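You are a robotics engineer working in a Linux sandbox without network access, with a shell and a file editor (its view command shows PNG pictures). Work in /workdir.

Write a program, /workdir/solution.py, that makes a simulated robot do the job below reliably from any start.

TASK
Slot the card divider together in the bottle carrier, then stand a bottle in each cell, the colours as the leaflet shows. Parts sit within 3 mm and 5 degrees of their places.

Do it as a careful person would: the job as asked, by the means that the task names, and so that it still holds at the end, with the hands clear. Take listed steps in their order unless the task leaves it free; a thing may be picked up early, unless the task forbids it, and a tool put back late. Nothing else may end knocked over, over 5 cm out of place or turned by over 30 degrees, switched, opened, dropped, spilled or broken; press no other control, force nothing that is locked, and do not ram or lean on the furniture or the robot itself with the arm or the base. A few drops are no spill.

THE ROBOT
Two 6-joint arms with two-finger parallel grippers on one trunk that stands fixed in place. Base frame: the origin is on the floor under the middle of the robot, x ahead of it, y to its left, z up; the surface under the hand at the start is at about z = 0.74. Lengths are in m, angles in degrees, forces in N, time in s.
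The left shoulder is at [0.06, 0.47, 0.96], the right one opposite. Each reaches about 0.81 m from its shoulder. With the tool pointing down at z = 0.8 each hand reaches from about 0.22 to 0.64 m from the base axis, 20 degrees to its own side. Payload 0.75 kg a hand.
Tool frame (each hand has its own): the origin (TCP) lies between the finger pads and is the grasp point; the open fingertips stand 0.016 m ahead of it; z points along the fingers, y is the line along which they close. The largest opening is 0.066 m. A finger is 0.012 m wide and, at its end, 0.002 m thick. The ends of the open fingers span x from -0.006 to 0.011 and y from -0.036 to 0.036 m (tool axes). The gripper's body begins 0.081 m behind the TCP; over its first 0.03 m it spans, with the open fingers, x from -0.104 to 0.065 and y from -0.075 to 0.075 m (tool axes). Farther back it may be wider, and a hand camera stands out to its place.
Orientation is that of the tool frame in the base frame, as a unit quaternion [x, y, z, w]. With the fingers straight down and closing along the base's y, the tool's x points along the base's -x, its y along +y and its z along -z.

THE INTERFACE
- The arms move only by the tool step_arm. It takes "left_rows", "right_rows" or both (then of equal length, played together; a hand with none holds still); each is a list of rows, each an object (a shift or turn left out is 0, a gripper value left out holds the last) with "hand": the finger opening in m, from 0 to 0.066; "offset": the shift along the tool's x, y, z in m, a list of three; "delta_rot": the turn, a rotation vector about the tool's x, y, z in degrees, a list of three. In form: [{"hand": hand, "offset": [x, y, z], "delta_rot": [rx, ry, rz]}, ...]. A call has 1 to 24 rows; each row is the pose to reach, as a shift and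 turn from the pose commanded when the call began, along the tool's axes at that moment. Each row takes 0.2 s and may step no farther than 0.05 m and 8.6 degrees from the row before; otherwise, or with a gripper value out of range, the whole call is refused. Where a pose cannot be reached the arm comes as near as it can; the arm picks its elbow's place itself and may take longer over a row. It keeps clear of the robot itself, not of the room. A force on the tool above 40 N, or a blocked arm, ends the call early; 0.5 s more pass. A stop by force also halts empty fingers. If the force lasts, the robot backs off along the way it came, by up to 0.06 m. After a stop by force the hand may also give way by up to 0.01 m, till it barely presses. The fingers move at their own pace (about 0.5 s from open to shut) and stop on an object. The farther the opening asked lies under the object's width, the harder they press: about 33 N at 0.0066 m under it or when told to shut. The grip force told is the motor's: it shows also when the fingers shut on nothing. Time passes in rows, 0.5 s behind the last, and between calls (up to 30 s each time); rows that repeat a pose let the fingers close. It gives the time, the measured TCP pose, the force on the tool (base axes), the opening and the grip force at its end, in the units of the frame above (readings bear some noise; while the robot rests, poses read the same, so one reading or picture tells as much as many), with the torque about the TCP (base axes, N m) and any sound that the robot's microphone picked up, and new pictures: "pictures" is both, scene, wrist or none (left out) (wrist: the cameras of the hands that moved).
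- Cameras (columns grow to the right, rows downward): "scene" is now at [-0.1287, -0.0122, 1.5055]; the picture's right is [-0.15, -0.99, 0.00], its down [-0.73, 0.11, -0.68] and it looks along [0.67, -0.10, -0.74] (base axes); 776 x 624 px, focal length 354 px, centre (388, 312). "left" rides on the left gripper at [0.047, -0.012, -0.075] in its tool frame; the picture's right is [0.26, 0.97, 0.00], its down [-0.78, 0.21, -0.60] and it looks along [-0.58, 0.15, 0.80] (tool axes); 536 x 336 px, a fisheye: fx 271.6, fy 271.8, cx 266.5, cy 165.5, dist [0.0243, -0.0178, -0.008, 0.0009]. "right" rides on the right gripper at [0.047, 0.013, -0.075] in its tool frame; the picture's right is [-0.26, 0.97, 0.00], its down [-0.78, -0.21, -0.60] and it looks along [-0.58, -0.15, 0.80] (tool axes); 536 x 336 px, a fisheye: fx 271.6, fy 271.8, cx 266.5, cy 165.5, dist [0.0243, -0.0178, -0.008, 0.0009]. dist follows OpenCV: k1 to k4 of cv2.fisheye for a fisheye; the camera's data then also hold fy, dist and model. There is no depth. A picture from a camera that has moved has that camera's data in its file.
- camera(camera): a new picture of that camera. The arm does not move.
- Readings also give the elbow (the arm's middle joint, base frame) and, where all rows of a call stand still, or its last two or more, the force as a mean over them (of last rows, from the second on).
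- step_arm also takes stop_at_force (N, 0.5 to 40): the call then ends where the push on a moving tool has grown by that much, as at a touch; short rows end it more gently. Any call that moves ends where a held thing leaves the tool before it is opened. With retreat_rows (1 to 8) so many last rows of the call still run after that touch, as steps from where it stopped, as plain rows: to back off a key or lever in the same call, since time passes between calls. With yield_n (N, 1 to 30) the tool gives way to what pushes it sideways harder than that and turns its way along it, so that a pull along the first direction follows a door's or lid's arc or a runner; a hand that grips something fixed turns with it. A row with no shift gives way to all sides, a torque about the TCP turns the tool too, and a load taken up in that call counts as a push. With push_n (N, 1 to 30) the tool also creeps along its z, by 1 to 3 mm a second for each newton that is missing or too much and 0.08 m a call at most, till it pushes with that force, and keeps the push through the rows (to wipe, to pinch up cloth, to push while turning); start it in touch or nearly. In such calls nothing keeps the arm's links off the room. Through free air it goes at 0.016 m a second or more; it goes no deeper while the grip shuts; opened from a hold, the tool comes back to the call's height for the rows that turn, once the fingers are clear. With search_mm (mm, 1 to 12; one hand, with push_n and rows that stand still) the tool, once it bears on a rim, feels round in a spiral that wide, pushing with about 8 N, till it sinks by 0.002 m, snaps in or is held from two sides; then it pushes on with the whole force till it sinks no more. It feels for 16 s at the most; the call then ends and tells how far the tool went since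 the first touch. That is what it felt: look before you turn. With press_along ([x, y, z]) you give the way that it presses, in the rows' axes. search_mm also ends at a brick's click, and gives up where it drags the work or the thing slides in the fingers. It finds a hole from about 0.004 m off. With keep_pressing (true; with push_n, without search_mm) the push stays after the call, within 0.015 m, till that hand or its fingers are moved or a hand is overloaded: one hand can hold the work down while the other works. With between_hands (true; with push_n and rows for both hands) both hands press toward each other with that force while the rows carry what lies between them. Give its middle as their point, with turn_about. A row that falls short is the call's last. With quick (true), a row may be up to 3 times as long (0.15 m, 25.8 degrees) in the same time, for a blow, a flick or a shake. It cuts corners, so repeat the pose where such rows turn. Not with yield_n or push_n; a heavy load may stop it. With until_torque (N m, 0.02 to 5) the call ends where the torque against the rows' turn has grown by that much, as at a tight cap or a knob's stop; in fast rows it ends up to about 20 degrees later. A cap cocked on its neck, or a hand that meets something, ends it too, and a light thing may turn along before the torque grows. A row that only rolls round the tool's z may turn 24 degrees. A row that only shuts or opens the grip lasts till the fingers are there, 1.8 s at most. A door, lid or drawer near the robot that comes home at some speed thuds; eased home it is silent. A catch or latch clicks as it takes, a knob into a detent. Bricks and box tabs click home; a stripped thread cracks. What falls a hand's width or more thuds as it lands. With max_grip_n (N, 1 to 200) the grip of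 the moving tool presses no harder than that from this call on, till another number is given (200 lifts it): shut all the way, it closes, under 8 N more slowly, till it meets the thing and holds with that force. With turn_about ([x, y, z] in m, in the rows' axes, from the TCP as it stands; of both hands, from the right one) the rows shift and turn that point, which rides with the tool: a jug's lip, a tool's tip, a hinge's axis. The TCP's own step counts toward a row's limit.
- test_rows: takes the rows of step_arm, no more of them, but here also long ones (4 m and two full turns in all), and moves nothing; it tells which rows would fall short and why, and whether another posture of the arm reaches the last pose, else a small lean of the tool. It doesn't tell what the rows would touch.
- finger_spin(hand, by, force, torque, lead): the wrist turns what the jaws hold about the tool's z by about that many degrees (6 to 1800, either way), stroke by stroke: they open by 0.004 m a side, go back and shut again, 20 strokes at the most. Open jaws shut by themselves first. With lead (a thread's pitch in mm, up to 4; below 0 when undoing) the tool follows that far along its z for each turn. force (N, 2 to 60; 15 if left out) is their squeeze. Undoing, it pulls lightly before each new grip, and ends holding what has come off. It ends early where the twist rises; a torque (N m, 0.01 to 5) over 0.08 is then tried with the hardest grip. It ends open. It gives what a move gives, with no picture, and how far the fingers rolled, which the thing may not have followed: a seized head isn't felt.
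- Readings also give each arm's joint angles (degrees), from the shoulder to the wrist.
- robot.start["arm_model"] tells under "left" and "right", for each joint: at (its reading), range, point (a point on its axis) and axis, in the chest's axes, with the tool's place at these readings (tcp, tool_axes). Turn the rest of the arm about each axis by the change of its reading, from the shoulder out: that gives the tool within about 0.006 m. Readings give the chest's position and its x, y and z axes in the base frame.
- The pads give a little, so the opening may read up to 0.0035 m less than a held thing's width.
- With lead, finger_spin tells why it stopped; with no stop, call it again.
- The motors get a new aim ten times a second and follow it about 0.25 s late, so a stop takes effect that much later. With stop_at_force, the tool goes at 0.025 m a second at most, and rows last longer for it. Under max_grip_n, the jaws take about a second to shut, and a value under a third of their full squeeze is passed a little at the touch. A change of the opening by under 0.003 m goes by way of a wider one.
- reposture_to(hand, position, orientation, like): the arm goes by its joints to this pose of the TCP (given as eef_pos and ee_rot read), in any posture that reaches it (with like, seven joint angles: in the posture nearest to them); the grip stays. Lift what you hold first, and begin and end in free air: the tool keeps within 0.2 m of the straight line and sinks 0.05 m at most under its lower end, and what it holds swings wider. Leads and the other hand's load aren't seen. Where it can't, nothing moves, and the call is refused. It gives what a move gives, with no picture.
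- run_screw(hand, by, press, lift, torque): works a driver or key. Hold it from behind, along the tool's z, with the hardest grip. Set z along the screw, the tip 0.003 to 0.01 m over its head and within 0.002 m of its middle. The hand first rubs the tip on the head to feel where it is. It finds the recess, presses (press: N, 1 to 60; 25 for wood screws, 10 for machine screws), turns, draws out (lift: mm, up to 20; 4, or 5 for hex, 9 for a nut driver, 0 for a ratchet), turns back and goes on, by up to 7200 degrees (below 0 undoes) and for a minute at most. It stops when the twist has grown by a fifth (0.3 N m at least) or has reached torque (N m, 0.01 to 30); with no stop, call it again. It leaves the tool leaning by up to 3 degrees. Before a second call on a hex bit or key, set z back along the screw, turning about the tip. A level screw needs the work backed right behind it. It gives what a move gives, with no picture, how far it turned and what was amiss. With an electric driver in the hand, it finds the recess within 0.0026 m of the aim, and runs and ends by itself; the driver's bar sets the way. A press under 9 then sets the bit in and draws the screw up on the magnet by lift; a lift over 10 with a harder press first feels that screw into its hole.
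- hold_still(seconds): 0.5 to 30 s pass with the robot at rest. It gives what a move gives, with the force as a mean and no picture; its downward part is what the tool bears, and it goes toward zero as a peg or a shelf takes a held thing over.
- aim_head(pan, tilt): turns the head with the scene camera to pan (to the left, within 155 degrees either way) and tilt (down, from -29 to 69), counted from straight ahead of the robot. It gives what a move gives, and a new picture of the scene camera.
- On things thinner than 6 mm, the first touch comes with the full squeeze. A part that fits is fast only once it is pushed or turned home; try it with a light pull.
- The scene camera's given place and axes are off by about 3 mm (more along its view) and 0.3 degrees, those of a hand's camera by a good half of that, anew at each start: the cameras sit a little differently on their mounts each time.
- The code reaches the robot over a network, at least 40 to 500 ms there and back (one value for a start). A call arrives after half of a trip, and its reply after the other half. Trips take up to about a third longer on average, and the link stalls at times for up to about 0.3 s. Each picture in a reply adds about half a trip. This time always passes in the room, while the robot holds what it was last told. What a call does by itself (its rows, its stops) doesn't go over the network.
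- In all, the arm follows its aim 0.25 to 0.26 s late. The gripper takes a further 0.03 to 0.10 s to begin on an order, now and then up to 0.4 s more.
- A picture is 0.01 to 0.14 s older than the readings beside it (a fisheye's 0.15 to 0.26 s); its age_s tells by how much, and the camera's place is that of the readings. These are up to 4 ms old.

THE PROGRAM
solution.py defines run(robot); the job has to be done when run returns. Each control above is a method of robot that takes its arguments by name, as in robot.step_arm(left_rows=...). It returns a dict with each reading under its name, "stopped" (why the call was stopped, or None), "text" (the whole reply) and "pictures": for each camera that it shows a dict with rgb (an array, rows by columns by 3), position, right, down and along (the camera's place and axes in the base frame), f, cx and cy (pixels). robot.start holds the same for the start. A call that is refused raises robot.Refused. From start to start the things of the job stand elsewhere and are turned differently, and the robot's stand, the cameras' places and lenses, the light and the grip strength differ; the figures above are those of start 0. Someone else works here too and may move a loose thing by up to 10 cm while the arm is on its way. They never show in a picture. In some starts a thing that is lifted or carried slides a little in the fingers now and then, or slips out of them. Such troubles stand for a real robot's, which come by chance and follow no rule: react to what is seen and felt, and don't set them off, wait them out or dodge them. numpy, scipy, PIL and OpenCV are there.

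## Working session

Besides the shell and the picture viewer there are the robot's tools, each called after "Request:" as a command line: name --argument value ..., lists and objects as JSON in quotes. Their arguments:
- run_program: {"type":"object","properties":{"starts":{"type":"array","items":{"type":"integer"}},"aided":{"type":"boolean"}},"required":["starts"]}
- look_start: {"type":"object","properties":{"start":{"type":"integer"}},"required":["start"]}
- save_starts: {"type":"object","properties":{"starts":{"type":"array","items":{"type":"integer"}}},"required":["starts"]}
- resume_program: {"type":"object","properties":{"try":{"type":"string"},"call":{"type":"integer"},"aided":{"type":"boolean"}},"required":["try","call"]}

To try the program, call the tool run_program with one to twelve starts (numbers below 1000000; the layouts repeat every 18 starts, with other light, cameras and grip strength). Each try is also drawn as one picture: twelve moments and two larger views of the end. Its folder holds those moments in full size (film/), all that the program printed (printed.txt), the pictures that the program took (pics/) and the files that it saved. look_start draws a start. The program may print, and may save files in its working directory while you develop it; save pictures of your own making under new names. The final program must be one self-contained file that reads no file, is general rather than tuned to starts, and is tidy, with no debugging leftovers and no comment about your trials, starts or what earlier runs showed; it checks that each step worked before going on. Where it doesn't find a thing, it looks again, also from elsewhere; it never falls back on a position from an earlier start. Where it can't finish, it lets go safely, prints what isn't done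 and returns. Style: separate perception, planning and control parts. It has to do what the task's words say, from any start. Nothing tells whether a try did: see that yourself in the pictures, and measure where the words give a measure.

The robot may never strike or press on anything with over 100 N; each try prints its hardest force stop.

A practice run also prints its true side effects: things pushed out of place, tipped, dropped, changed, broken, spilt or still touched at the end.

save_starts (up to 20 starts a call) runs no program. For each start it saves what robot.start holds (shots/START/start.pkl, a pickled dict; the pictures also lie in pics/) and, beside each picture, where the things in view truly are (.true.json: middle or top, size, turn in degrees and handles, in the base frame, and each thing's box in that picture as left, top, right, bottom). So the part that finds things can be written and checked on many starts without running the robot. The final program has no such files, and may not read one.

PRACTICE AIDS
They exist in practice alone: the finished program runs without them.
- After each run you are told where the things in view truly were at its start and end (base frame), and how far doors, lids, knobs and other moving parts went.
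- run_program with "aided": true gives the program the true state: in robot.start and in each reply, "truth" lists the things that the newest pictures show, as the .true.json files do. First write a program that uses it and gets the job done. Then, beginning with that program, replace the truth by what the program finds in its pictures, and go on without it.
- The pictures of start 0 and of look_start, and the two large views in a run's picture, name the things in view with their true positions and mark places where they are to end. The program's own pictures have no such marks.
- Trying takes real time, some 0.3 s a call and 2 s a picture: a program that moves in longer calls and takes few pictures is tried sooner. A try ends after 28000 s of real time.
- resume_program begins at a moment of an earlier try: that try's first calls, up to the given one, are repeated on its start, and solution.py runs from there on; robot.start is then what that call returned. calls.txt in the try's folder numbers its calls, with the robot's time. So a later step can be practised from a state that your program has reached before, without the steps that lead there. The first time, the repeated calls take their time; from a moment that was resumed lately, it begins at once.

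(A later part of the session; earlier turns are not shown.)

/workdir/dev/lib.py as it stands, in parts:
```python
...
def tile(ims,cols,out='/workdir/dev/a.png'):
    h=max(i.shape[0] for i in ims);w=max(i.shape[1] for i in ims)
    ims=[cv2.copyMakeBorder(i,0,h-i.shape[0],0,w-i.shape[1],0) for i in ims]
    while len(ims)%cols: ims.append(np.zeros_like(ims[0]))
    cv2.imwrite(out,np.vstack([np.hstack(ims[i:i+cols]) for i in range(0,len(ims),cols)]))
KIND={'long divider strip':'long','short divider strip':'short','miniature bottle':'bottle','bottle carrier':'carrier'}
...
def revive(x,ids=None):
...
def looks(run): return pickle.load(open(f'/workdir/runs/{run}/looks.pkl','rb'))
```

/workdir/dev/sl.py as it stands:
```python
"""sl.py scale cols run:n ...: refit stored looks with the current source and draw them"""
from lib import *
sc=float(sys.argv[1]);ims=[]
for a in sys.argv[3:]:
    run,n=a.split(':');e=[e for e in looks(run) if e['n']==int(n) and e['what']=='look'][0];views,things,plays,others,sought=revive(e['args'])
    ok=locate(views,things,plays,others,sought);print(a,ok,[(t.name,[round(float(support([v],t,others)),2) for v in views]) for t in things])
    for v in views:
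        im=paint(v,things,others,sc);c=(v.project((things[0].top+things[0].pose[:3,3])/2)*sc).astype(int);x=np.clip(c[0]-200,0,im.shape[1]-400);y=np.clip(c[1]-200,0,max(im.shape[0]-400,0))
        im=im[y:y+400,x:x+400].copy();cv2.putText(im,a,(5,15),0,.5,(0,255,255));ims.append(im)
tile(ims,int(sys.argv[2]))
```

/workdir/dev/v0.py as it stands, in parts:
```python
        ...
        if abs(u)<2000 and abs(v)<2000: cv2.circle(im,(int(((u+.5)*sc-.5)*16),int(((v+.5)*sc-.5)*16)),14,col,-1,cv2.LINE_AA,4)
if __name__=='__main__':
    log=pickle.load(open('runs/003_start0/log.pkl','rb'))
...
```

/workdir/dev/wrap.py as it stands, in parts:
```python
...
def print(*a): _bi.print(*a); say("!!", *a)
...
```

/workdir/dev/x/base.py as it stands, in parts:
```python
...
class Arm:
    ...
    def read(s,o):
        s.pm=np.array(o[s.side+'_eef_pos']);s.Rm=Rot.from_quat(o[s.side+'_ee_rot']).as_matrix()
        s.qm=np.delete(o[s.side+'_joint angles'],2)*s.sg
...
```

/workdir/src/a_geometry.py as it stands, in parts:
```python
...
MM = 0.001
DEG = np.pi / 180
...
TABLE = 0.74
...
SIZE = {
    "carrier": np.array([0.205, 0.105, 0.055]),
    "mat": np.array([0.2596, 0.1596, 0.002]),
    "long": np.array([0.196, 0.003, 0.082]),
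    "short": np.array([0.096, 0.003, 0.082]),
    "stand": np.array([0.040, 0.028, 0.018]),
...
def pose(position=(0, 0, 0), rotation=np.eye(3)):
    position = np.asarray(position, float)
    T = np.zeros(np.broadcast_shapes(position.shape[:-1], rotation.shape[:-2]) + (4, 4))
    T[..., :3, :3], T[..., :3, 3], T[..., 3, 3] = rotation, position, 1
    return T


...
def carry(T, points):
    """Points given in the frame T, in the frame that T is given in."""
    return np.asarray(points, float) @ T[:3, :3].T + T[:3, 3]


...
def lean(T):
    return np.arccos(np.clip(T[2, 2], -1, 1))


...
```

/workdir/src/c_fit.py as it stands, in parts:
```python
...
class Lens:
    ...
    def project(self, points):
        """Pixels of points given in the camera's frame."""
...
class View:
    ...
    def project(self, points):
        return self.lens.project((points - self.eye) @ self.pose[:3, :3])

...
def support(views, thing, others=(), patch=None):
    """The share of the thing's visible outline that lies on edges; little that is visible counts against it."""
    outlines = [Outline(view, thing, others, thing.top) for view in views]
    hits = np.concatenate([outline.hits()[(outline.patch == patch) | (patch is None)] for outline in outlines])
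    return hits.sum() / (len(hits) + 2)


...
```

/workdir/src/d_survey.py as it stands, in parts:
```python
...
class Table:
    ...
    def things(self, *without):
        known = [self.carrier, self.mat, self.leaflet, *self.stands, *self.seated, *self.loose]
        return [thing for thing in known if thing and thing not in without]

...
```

View /workdir/runs/010_start12/film.png

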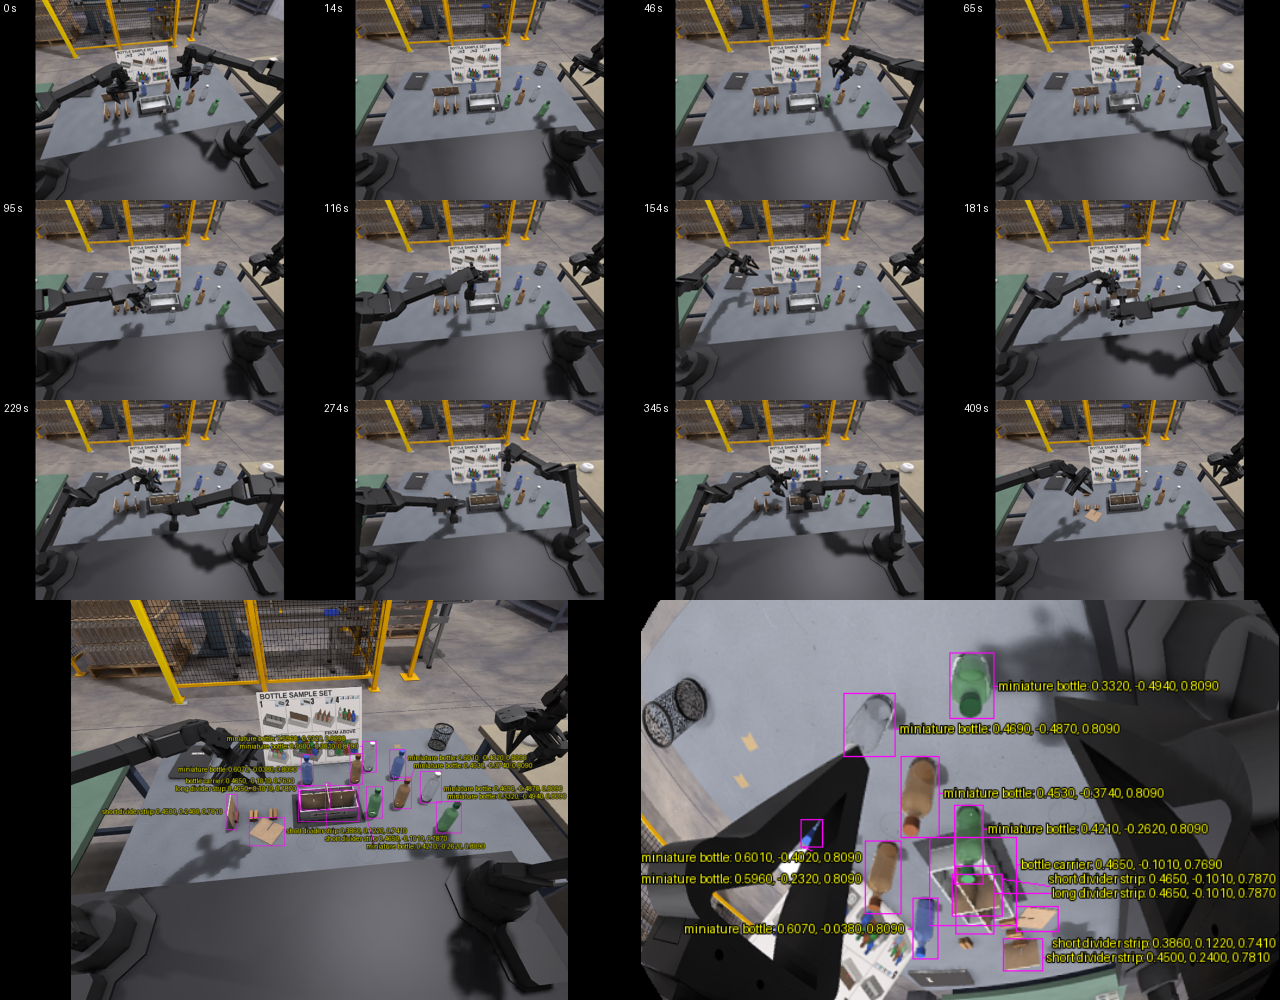

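```bash
cd /workdir && python3 - <<'E'
import pickle,re,glob,numpy as np
st,log=pickle.load(open('runs/010_start12/log.pkl','rb'))
for i in (175,176,177): o=log[i][2];print(i+1,{k:v for k,v in o.items() if k.startswith('left') or k=='t'})
print(log[177][2]['right_eef_pos'],log[177][2]['right_elbow']);print(log[178][2]['text'][-300:])
for f in sorted(glob.glob('runs/0[01][09]_*/trace.txt')):
    out=[];n=0
    for l in open(f):
        if 'look' in l and 'moved' in l:
            v=[np.array(x.split(),float) for x in re.findall(r'\[([-\d. ]+)\]',l.split('moved')[1])]
            if len(v)>=3:
                n+=1;m=v[-1]
                if np.linalg.norm(m[:3])>2.5 or np.linalg.norm(m[3:])>2:out.append(l.split()[0][1:]+l.split('look')[1].split('[')[0][5:11]+' %.1fmm %.1fd;'%(np.linalg.norm(m[:3]),np.linalg.norm(m[3:])))
    print(f[5:16],n,*out)
E
```

```text
176 {'t': 383.4, 'left_eef_pos': [0.4246, 0.1725, 0.9712], 'left_ee_rot': [0.956, 0.013, 0.293, -0.002], 'left_wrist_force': [0.1, 0.0, -2.4], 'left_torque': [-0.04, -0.05, 0.01], 'left_gripper_width': 0.0017, 'left_grasp_force': 32.9, 'left_joint angles': [49.9, 10.3, 0.0, 100.8, -34.1, 51.2, -110.9], 'left_elbow': [0.1322, 0.3815, 1.2431], "left joints allow a turn about the tool's z of": [60.0, -280.0]}
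177 {'t': 389.8, 'left_eef_pos': [0.3775, 0.1298, 0.9883], 'left_ee_rot': [0.23, 0.957, -0.101, 0.142], 'left_wrist_force': [0.2, -0.1, -1.8], 'left_torque': [-0.03, -0.04, -0.08], 'left_gripper_width': 0.0017, 'left_grasp_force': 33.2, 'left_joint angles': [46.7, 8.9, 0.0, 94.8, 0.9, 56.2, 19.2], 'left_elbow': [0.1299, 0.393, 1.246], "left joints allow a turn about the tool's z of": [190.0, -150.0]}
178 {'t': 393.3, 'left_eef_pos': [0.3545, 0.098, 1.0181], 'left_ee_rot': [-0.368, 0.9, -0.229, -0.05], 'left_wrist_force': [-0.1, -1.1, 0.0], 'left_torque': [0.01, 0.04, 0.03], 'left_gripper_width': 0.0002, 'left_grasp_force': 25.5, 'left_joint angles': [45.3, 8.2, 0.0, 91.9, 17.9, 58.5, 83.3], 'left_elbow': [0.1321, 0.3956, 1.2499], "left joints allow a turn about the tool's z of": [250.0, -90.0]}
[0.4283, -0.0833, 0.9237] [0.1571, -0.322, 1.2074]
.1
right_joint angles: [56.7, 24.2, 0.0, 91.0, -40.5, 47.2, -103.2]
right_elbow: [0.1571, -0.322, 1.2074]
left joints allow a turn about the tool's z of: [250.0, -90.0]
chest position: [0.0003, 0.0002, 0.96]
chest axes: [[1.0, 0.0, 0.0], [0.0, 1.0, 0.0], [0.0, 0.0, 1.0]]
head pan, tilt: [-6.0, 50.0]
009_start0/ 0
009_start13 38 360 clear 1.6mm 3.7d; 366 clear 3.0mm 1.2d; 526 blue  2.7mm 0.8d;
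009_start2/ 26
009_start6/ 0
010_start0/ 31 146 short 1.3mm 4.7d; 331 clear 3.8mm 3.6d; 354 clear 0.2mm 2.5d;
010_start10 50 125 long  4.7mm 4.4d; 367 amber 6.2mm 0.5d;
010_start11 52 162 short 5.7mm 0.1d; 169 short 4.7mm 0.3d; 323 green 2.6mm 0.1d; 622 clear 2.6mm 0.0d;
010_start12 8 78 long  2.9mm 2.6d;
010_start4/ 4 179 long  1.0mm 4.9d;
010_start5/ 0
010_start6/ 36 194 long  0.2mm 2.2d;
010_start7/ 57 325 amber 7.8mm 1.7d; 334 amber 6.9mm 1.7d; 389 clear 1.4mm 2.6d; 400 clear 3.0mm 0.0d; 407 clear 5.2mm 1.2d; 454 blue  2.6mm 0.0d; 527 amber 2.6mm 0.1d;
010_start8/ 53 130 short 3.3mm 0.3d; 145 short 3.6mm 0.6d; 197 short 2.6mm 0.2d; 336 amber 2.5mm 0.7d; 390 clear 2.6mm 0.2d; 405 clear 2.5mm 0.2d; 420 clear 2.5mm 0.2d; 607 clear 2.8mm 0.0d;
010_start9/ 45 420 amber 2.6mm 0.4d;
```

```bash
cd /workdir && p(){ awk -F'[][ ]' -v a=$2 -v b=$3 '$2>=a && $2<=b' runs/010_start$1/trace.txt | sed 's/| carrier.*moved.*\] \[/.. [/; s/ q \[.*//; s/  */ /g' | cut -c1-150; echo; }; p 10 119 132; p 11 160 169; p 12 76 78; p 7 321 336; p 10 364 367; p 0 141 146
```

```text
[119 261s] mv l 13 free [519.5 -15.8 978.2] e [-1.8 0.6 7.4 -0.2 -0.3 -0.1] F [-1.9, 0.8, -0.4]
[121 268s] mv r 28 free [299.9 -3.5 923.4] e [-0.7 0.8 0.8 0.2 -0.2 0.2] F [-1.4, -3.3, -0.2]
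[122 269s] mv l 6 free [522.6 -18.2 889.2] e [-0.4 -0.9 -3.5 0.1 -0. -0.2] F [0.7, -0.7, 1.1]
[125 270s] look True long strip [0.83, 0.75] err[-0.5 -0.5 0.7] lean 4.4/4 .. [-0. -0.2 -4.7 4.4 0. 0. ]
[126 272s] mv l 1 free [522.7 -19.1 883.6] e [-0.7 -0.4 -4.9 0.3 0.5 -0.1] F [5.3, -4.2, -1.3]
[127 272s] mv l 1 free [522.7 -19.1 883.6] e [-0.5 -0.5 -2. 0.2 0.3 -0. ] F [6.5, -5.6, -0.8]
[128 273s] mv l 1 free [522.7 -19.1 883.6] e [-0.7 -0.1 -1.7 -0. 0.1 0.1] F [6.4, -6.1, -1.0]
[129 274s] mv l 3 touch [522.7 -18.9 873.6] e [-0.4 0. 0.5 0. -0.1 0.1] F [0.3, -1.2, 1.2]
[130 275s] mv l 1 touch [522.7 -23. 872.6] e [ 0.2 2.1 -0.1 0.1 0.2 0.3] F [-5.6, 4.6, -0.5]
[131 276s] mv l 4 touch [522.7 -20. 858. ] e [ 0.7 1.3 1.4 -0.2 -0.1 -0.1] F [-0.9, 1.5, 2.2]
[132 278s] mv l 8 touch [522.7 -17.5 822.5] e [-1.2 0.8 -0.2 -0.1 0.1 0. ] F [-3.7, 1.6, 2.6]

[162 323s] look True short strip [0.98, 0.63] err[ 4. -1.2 -0.8] lean 5.4/5 .. [ 5.7 0.3 -0.6 -0.1 0. -0.1]
[163 325s] mv l 3 touch [445.9 -50.4 871.4] e [-1.1 0.7 -3.8 0.2 0. 0.1] F [2.1, -3.3, 0.9]
[164 326s] mv l 2 touch [450. -50.4 870.4] e [-1.5 0.7 -1.4 0.5 0.1 -0.1] F [-3.3, 6.0, -0.6]
[165 328s] mv l 5 touch [443.8 -50.4 854. ] e [ 1.3 0.6 1.2 -0.3 -0.4 -0. ] F [1.0, -0.9, 1.0]
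[166 330s] mv l 8 touch [441.3 -50.4 818.5] e [ 2.9 1.3 3. -0.1 -0.6 0.2] F [2.1, -0.6, 1.6]
[169 331s] look True short strip [0.96, 0.83] err[-0.8 0.5 -0.5] lean 0.9/1 .. [-4.7 0.5 -0.4 -0.1 -0.2 -0.2]

[78 182s] look True long strip [0.71, 0.79] err[-0.4 -0.3 0.3] lean 2.6/3 .. [-0.1 -0.6 -2.8 2.6 -0.1 -0.1]

[321 538s] mv r 8 touch [496.4 -70.9 914. ] e [-1. 0.6 1.7 0. -0. 0.3] F [1.2, 0.6, 0.8]
[322 540s] mv r 8 touch [495.4 -70.9 876. ] e [ 0. 0.7 1.2 0.3 0. -0. ] F [0.2, 0.1, -0.5]
[325 541s] look True amber bottle [0.35, 0.32] err[0.3 1.5 8.8] lean 1.7/2 .. [-0.7 0.8 7.7 0.7 -1.6 -0.1]
[325 541s] !! Trouble: the amber bottle has not gone home in the front cell 3.
[327 546s] mv r 10 free [ 494.9 -70.4 1021. ] e [-0.1 -0.6 -1.5 0. 0.3 -0.2] F [0.1, 0.8, -3.2]
[328 546s] PLAN 0.2s ('amber bottle', array([498.1, -69.2, 901.4]), 'front cell 3', [('right', 34, 0.4)])
[329 548s] mv r 4 free [ 495.6 -71.8 1027.1] e [-0.4 -0.4 -3.8 -0.3 0.1 0.2] F [-5.1, -3.4, -2.8]
[330 550s] mv l 4 free [ 389.6 55.4 1005.1] e [-0.4 0. 0. 0. 0.1 0. ] F [2.8, -3.9, -0.2]
[331 552s] mv r 5 free [495.6 -71.8 969.1] e [0.7 0.5 0.4 0. 0. 0. ] F [1.5, 0.4, 0.3]
[334 553s] look True amber bottle [0.51, 0.63] err[-0.1 -0.6 1.7] lean 1.8/2 .. [-0.6 -0.7 -6.8 -1.7 -0.2 0. ]
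[335 554s] mv r 1 free [493. -71.6 963.8] e [ 0.6 -0.1 -2.1 -0. 0.2 0. ] F [5.1, 3.0, -0.8]
[336 555s] mv r 1 free [493. -71.6 963.8] e [ 0.1 -0.9 -0.9 -0. -0. -0.2] F [6.0, 2.8, -0.9]

[364 626s] mv r 8 touch [499.3 -67.5 875.1] e [ 2.2 0. 0.1 -0.3 -0. -0.4] F [0.4, -0.1, -0.2]
[367 627s] look True amber bottle [0.35, 0.29] err[-0.4 1.8 6.1] lean 0.4/1 .. [-0.1 2.2 5.8 -0.5 0.1 0. ]

[141 258s] mv l 15 free [432.8 -48.9 980.3] e [-0.9 -0.7 -0.5 0.2 -0.1 -0.2] F [-3.1, 7.2, -0.4]
[142 262s] mv r 18 free [ 432.5 -200.9 896.9] e [-1.1 1. 0.4 -0.1 -0.1 0.1] F [-2.6, -0.4, 0.8]
[143 264s] mv l 5 free [432.8 -48.9 922.3] e [ 0.5 -1.5 0.8 -0.2 -0.1 -0.2] F [-0.2, 0.4, 0.7]
[146 265s] look True short strip [0.97, 0.59] err[ 0.4 -0.6 -0.5] lean 4.7/5 .. [-0.4 0.6 -1.1 -0.2 4.7 0.2]
```

```bash
cd /workdir && (python3 dev/replay.py runs/010_start7 runs/010_start6 runs/010_start8 & python3 dev/replay.py runs/010_start10 runs/010_start11 runs/010_start9; wait); cd dev; python3 sl.py 1.6 4 010_start0:317 010_start0:331 010_start0:348 010_start7:325 010_start11:162 010_start7:407
```

```text
runs/010_start7 104 []
runs/010_start6 130 []
runs/010_start8 104 []
runs/010_start10 114 [338]
runs/010_start11 111 []
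runs/010_start9 100 []
010_start0:317 True [('clear bottle', [0.7, 0.39]), ('carrier', [0.88, 0.97]), ('mat', [0.96, 0.97])]
010_start0:331 True [('clear bottle', [0.83, 0.27]), ('carrier', [0.8, 0.95]), ('mat', [0.96, 0.97])]
010_start0:348 True [('clear bottle', [0.79, 0.2]), ('carrier', [0.46, 0.91]), ('mat', [0.76, 0.92])]
010_start7:325 True [('amber bottle', [0.35, 0.32]), ('carrier', [0.91, 0.81]), ('mat', [0.98, 0.97])]
010_start11:162 True [('short strip', [0.98, 0.63]), ('carrier', [0.98, 0.93]), ('mat', [0.0, 0.96])]
010_start7:407 True [('clear bottle', [0.92, 0.41]), ('carrier', [0.98, 0.93]), ('mat', [0.85, 0.97])]
```

View /workdir/dev/a.png

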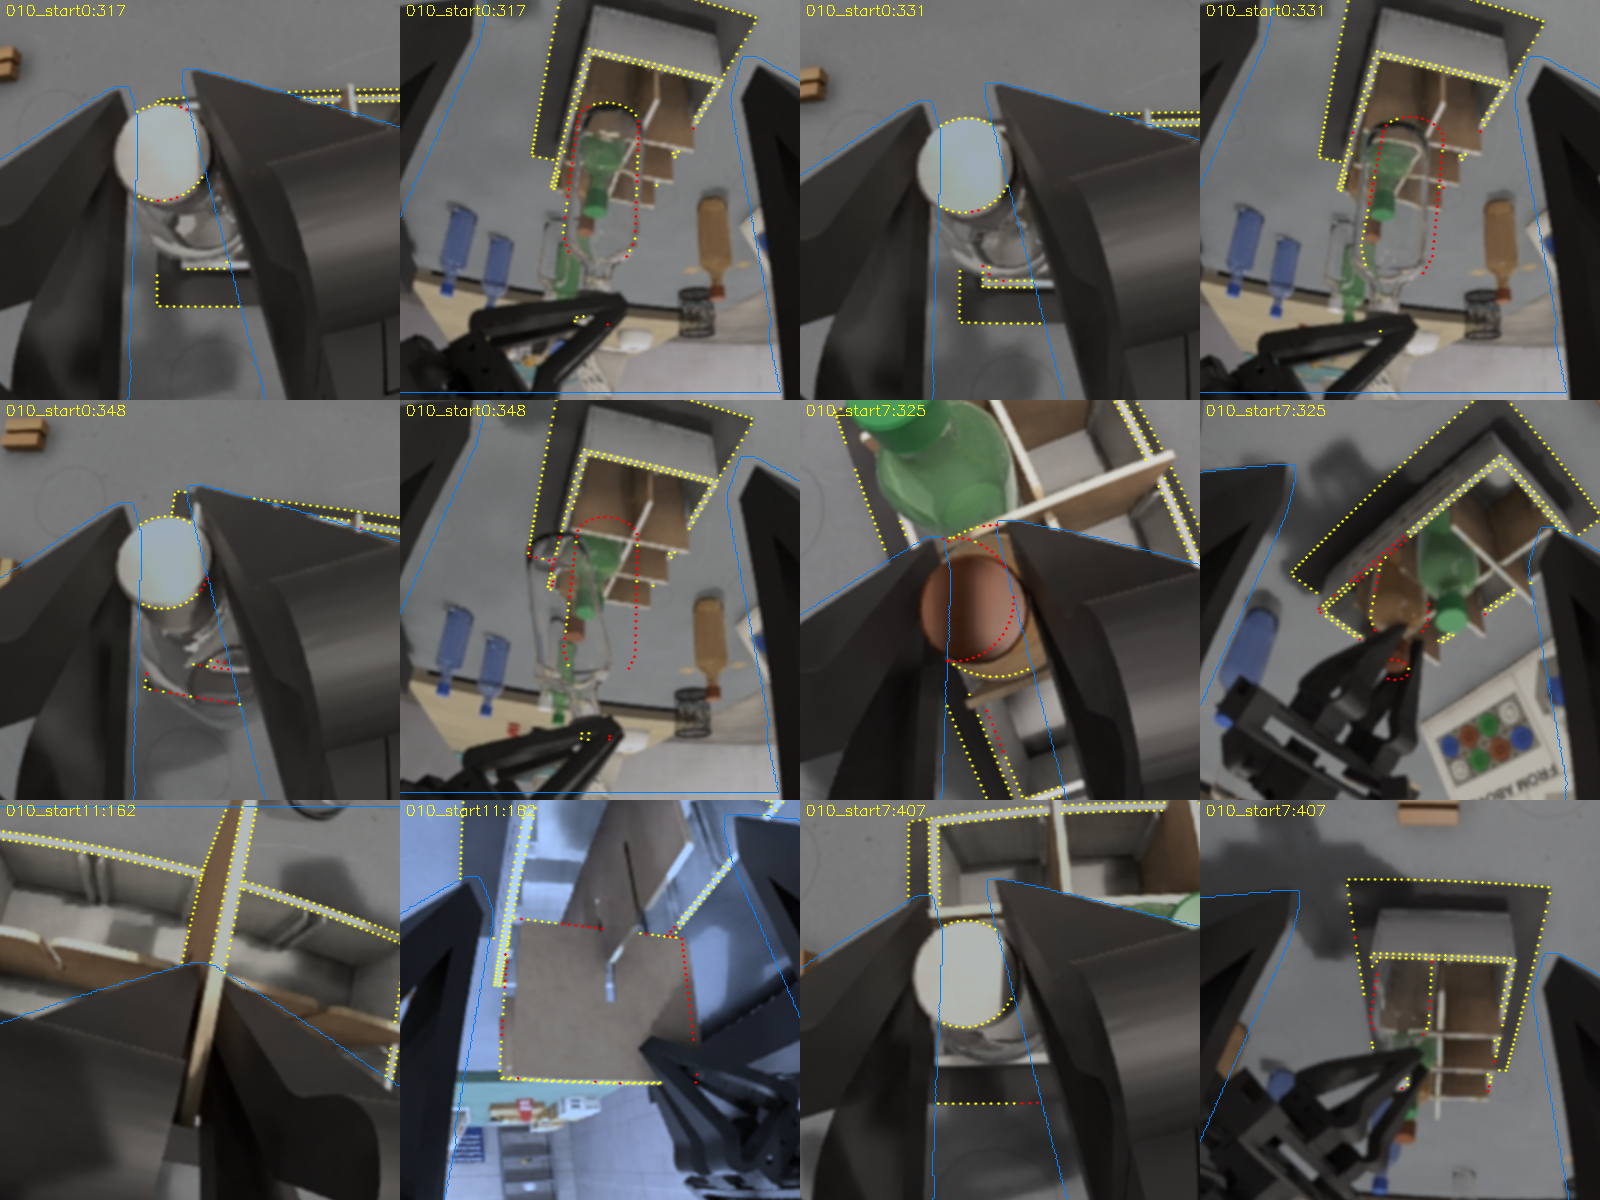

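```bash
cd /workdir/dev && cat > bench.py <<'E'
"""bench.py [swivel deg] [kinds]: refit stored looks with current source; errors against truth by class"""
from lib import *
from multiprocessing import Pool
import collections,os
cv2.setNumThreads(1)
SW=float(sys.argv[1]) if len(sys.argv)>1 else 0;SEL=sys.argv[2].split(',') if len(sys.argv)>2 else None
RUNS=[r.split('/')[-2] for r in sorted(glob.glob('/workdir/runs/%s/looks.pkl'%os.environ.get('R','010*')))]
def one(a):
    run,e=a;views,things,plays,others,sought=revive(e['args']);b=things[0];car=[t for t in others if t.kind=='carrier'][0]
    held=b in plays[0].members;z=b.pose[2,3]-TABLE;cls=('hover' if z>.04 and car in things else 'incell' if car in things else 'carried') if held else 'seat' if car in things else 'take'
    if SW and cls not in('hover','carried'):return
    exec(open('/workdir/dev/bench_hook.py').read(),globals(),locals_:=dict(locals()));ok=locals_['ok']
    tr=lambda t:min([x for x in e['truth'] if KIND.get(x['name'])==t.kind] or [None],key=lambda x:x and np.linalg.norm(carry(t.pose,Z*SIZE[t.kind][2]/2)-x['centre']))
    x,c=tr(b),tr(car)
    if not x or not c:return
    err=(carry(b.pose,Z*SIZE[b.kind][2]/2)-x['centre']-np.r_[car.pose[:2,3]-c['centre'][:2],0])/MM
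    return (cls,b.colour or b.kind),(np.hypot(*err[:2]),abs(err[2]),abs(lean(b.pose)/DEG-x['tilt']),ok,support(views,b,others,0),support(views,b,others,1)),f"{run}:{e['n']}"
if __name__=='__main__':
    J=[(r,e) for r in RUNS for e in looks(r) if e['what']=='look' and (t:=e['args'][1][0])['kind'] in('bottle','long','short') and (not SEL or t['kind'] in SEL or t['colour'] in SEL)]
    D=collections.defaultdict(list)
    with Pool(2) as p:
        for r in p.imap(one,J,8):
            if r:D[r[0]].append(r[1:])
    for k in sorted(D):
        v=np.array([x[0] for x in D[k]]);bad=[x[1][4:].replace('start','')+'(%.0f,%.0f,%.0f)'%x[0][:3] for x in D[k] if x[0][0]>2.6 or x[0][1]>4 or x[0][2]>2.5 or not x[0][3]]
        print('%-7s %-5s n%3d xy %.2f/%.1f z %.1f/%.1f tilt %.1f/%.1f fail %d sup %.2f %.2f'%(*k,len(v),np.sqrt((v[:,0]**2).mean()),v[:,0].max(),v[:,1].mean(),v[:,1].max(),v[:,2].mean(),v[:,2].max(),(v[:,3]==0).sum(),*v[:,4:].mean(0)),len(bad),*bad[:3])
E
echo "ok=locate(views,things,plays,others,sought)" > bench_hook.py; export OMP_NUM_THREADS=1 OPENBLAS_NUM_THREADS=1; time python3 bench.py
```

```text
carried amber n  4 xy 1.25/1.6 z 0.9/1.9 tilt 0.5/0.8 fail 0 sup 0.36 0.87 0
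carried blue  n  5 xy 3.07/5.3 z 1.5/2.0 tilt 1.5/4.5 fail 0 sup 0.79 0.73 2 10:538(5,2,4) 6:321(4,2,1)
carried clear n  5 xy 11.22/24.9 z 3.7/12.2 tilt 4.4/19.6 fail 0 sup 0.81 0.00 1 0:371(25,12,20)
carried green n  1 xy 1.19/1.2 z 1.2/1.2 tilt 0.8/0.8 fail 0 sup 0.49 0.87 0
hover   amber n 24 xy 0.84/1.9 z 1.0/2.1 tilt 0.8/2.5 fail 0 sup 0.41 0.70 0
hover   blue  n 21 xy 1.31/2.1 z 0.8/3.7 tilt 0.6/1.3 fail 0 sup 0.74 0.71 0
hover   clear n 26 xy 5.73/17.6 z 1.6/8.0 tilt 2.1/14.3 fail 0 sup 0.80 0.49 5 0:331(7,4,4) 0:335(6,4,4) 0:348(18,8,14)
hover   green n 20 xy 0.86/1.5 z 0.5/1.4 tilt 0.5/1.0 fail 0 sup 0.58 0.81 0
hover   long  n 14 xy 0.54/0.7 z 0.6/1.2 tilt 0.3/0.6 fail 0 sup 0.60 0.90 0
hover   short n 46 xy 0.85/4.2 z 0.5/1.1 tilt 0.4/0.9 fail 0 sup 0.78 0.82 1 11:162(4,0,0)
incell  amber n 16 xy 0.88/1.9 z 1.8/9.3 tilt 0.7/3.1 fail 1 sup 0.42 0.59 4 10:338(0,1,1) 10:367(2,7,1) 7:325(1,9,0)
incell  blue  n 12 xy 1.02/1.7 z 0.6/1.3 tilt 0.5/1.0 fail 0 sup 0.78 0.80 0
incell  clear n 16 xy 1.80/2.8 z 0.9/1.7 tilt 0.7/2.6 fail 0 sup 0.83 0.35 3 7:389(2,1,3) 8:398(3,0,0) 8:413(3,1,0)
incell  green n 15 xy 0.91/1.3 z 0.7/2.0 tilt 0.5/0.9 fail 0 sup 0.58 0.85 0
incell  long  n  8 xy 1.47/3.3 z 0.5/1.6 tilt 0.4/0.6 fail 0 sup 0.72 0.76 1 9:87(3,1,0)
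incell  short n 22 xy 1.35/2.8 z 0.4/1.1 tilt 0.5/1.4 fail 0 sup 0.92 0.69 1 12:159(3,0,1)
seat    amber n 14 xy 0.69/1.2 z 0.0/0.0 tilt 0.0/0.0 fail 0 sup 0.41 0.67 0
seat    blue  n 12 xy 0.83/1.3 z 0.0/0.0 tilt 0.0/0.0 fail 0 sup 0.79 0.93 0
seat    clear n 16 xy 1.50/4.7 z 0.0/0.0 tilt 0.0/0.0 fail 0 sup 0.79 0.25 2 11:404(3,0,0) 7:400(5,0,0)
seat    green n 15 xy 0.68/1.1 z 0.0/0.0 tilt 0.0/0.0 fail 0 sup 0.55 0.94 0
seat    long  n  8 xy 1.07/1.4 z 0.2/0.8 tilt 0.4/0.8 fail 0 sup 0.84 0.81 0
seat    short n 22 xy 0.70/1.2 z 0.2/0.5 tilt 0.2/0.5 fail 0 sup 0.93 0.74 0
take    amber n 38 xy 1.25/3.8 z 0.0/0.0 tilt 0.0/0.0 fail 0 sup 0.26 0.92 1 10:457(4,0,0)
take    blue  n 36 xy 1.09/1.9 z 0.0/0.0 tilt 0.0/0.0 fail 0 sup 0.77 0.88 0
take    clear n 37 xy 5.17/30.2 z 1.3/47.0 tilt 2.4/90.0 fail 1 sup 0.82 0.00 4 0:377(30,47,90) 7:612(3,0,0) 7:615(3,0,0)
take    green n 27 xy 1.15/2.6 z 0.0/0.0 tilt 0.0/0.0 fail 0 sup 0.34 0.92 0
take    long  n 25 xy 54.85/197.3 z 0.0/1.2 tilt 0.0/0.0 fail 2 sup 0.86 0.80 3 0:69(3,0,0) 5:127(190,0,0) 5:158(197,0,0)
take    short n 54 xy 1.51/3.5 z 0.1/2.6 tilt 0.1/0.6 fail 0 sup 0.91 0.86 5 0:101(3,0,0) 7:178(3,0,0) 7:225(3,0,0)
real	0m52.254s
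user	1m31.629s
sys	0m2.599s
```

```bash
cd /workdir/dev && cat > s3.py <<'E'
from lib import *
ims=[]
for run in ['010_start%d'%i for i in (0,6,7,8,9,10,11)]:
  last=-99
  for e in looks(run):
    if e['what']!='look' or e['args'][1][0]['colour']!='clear' or len(e['args'][0])<2 or e['args'][1][0]['pose'][2,3]<.8 or (e['n']-last<40):continue
    last=e['n'];views,things,*_=revive(e['after']);v=views[1];b=things[0];c=v.project(carry(b.pose,.055*Z)).astype(int)
    L=np.log(v.colours.mean(2)+.12);th=cv2.morphologyEx(L,cv2.MORPH_BLACKHAT,cv2.getStructuringElement(cv2.MORPH_ELLIPSE,(7,7)))
    for im in (np.clip(v.colours*140,0,255)[...,::-1],np.repeat(np.clip(th*600,0,255)[...,None],3,2)):
        im=cv2.resize(cv2.getRectSubPix(im.astype(np.uint8),(80,140),(int(c[0]),int(c[1]))),None,fx=2.4,fy=2.4,interpolation=cv2.INTER_CUBIC);cv2.putText(im,run[9:]+':%d'%e['n'],(2,12),0,.45,(0,255,255));ims.append(im)
tile(ims[:24],8)
E
python3 s3.py
```

```text
(no output)
```

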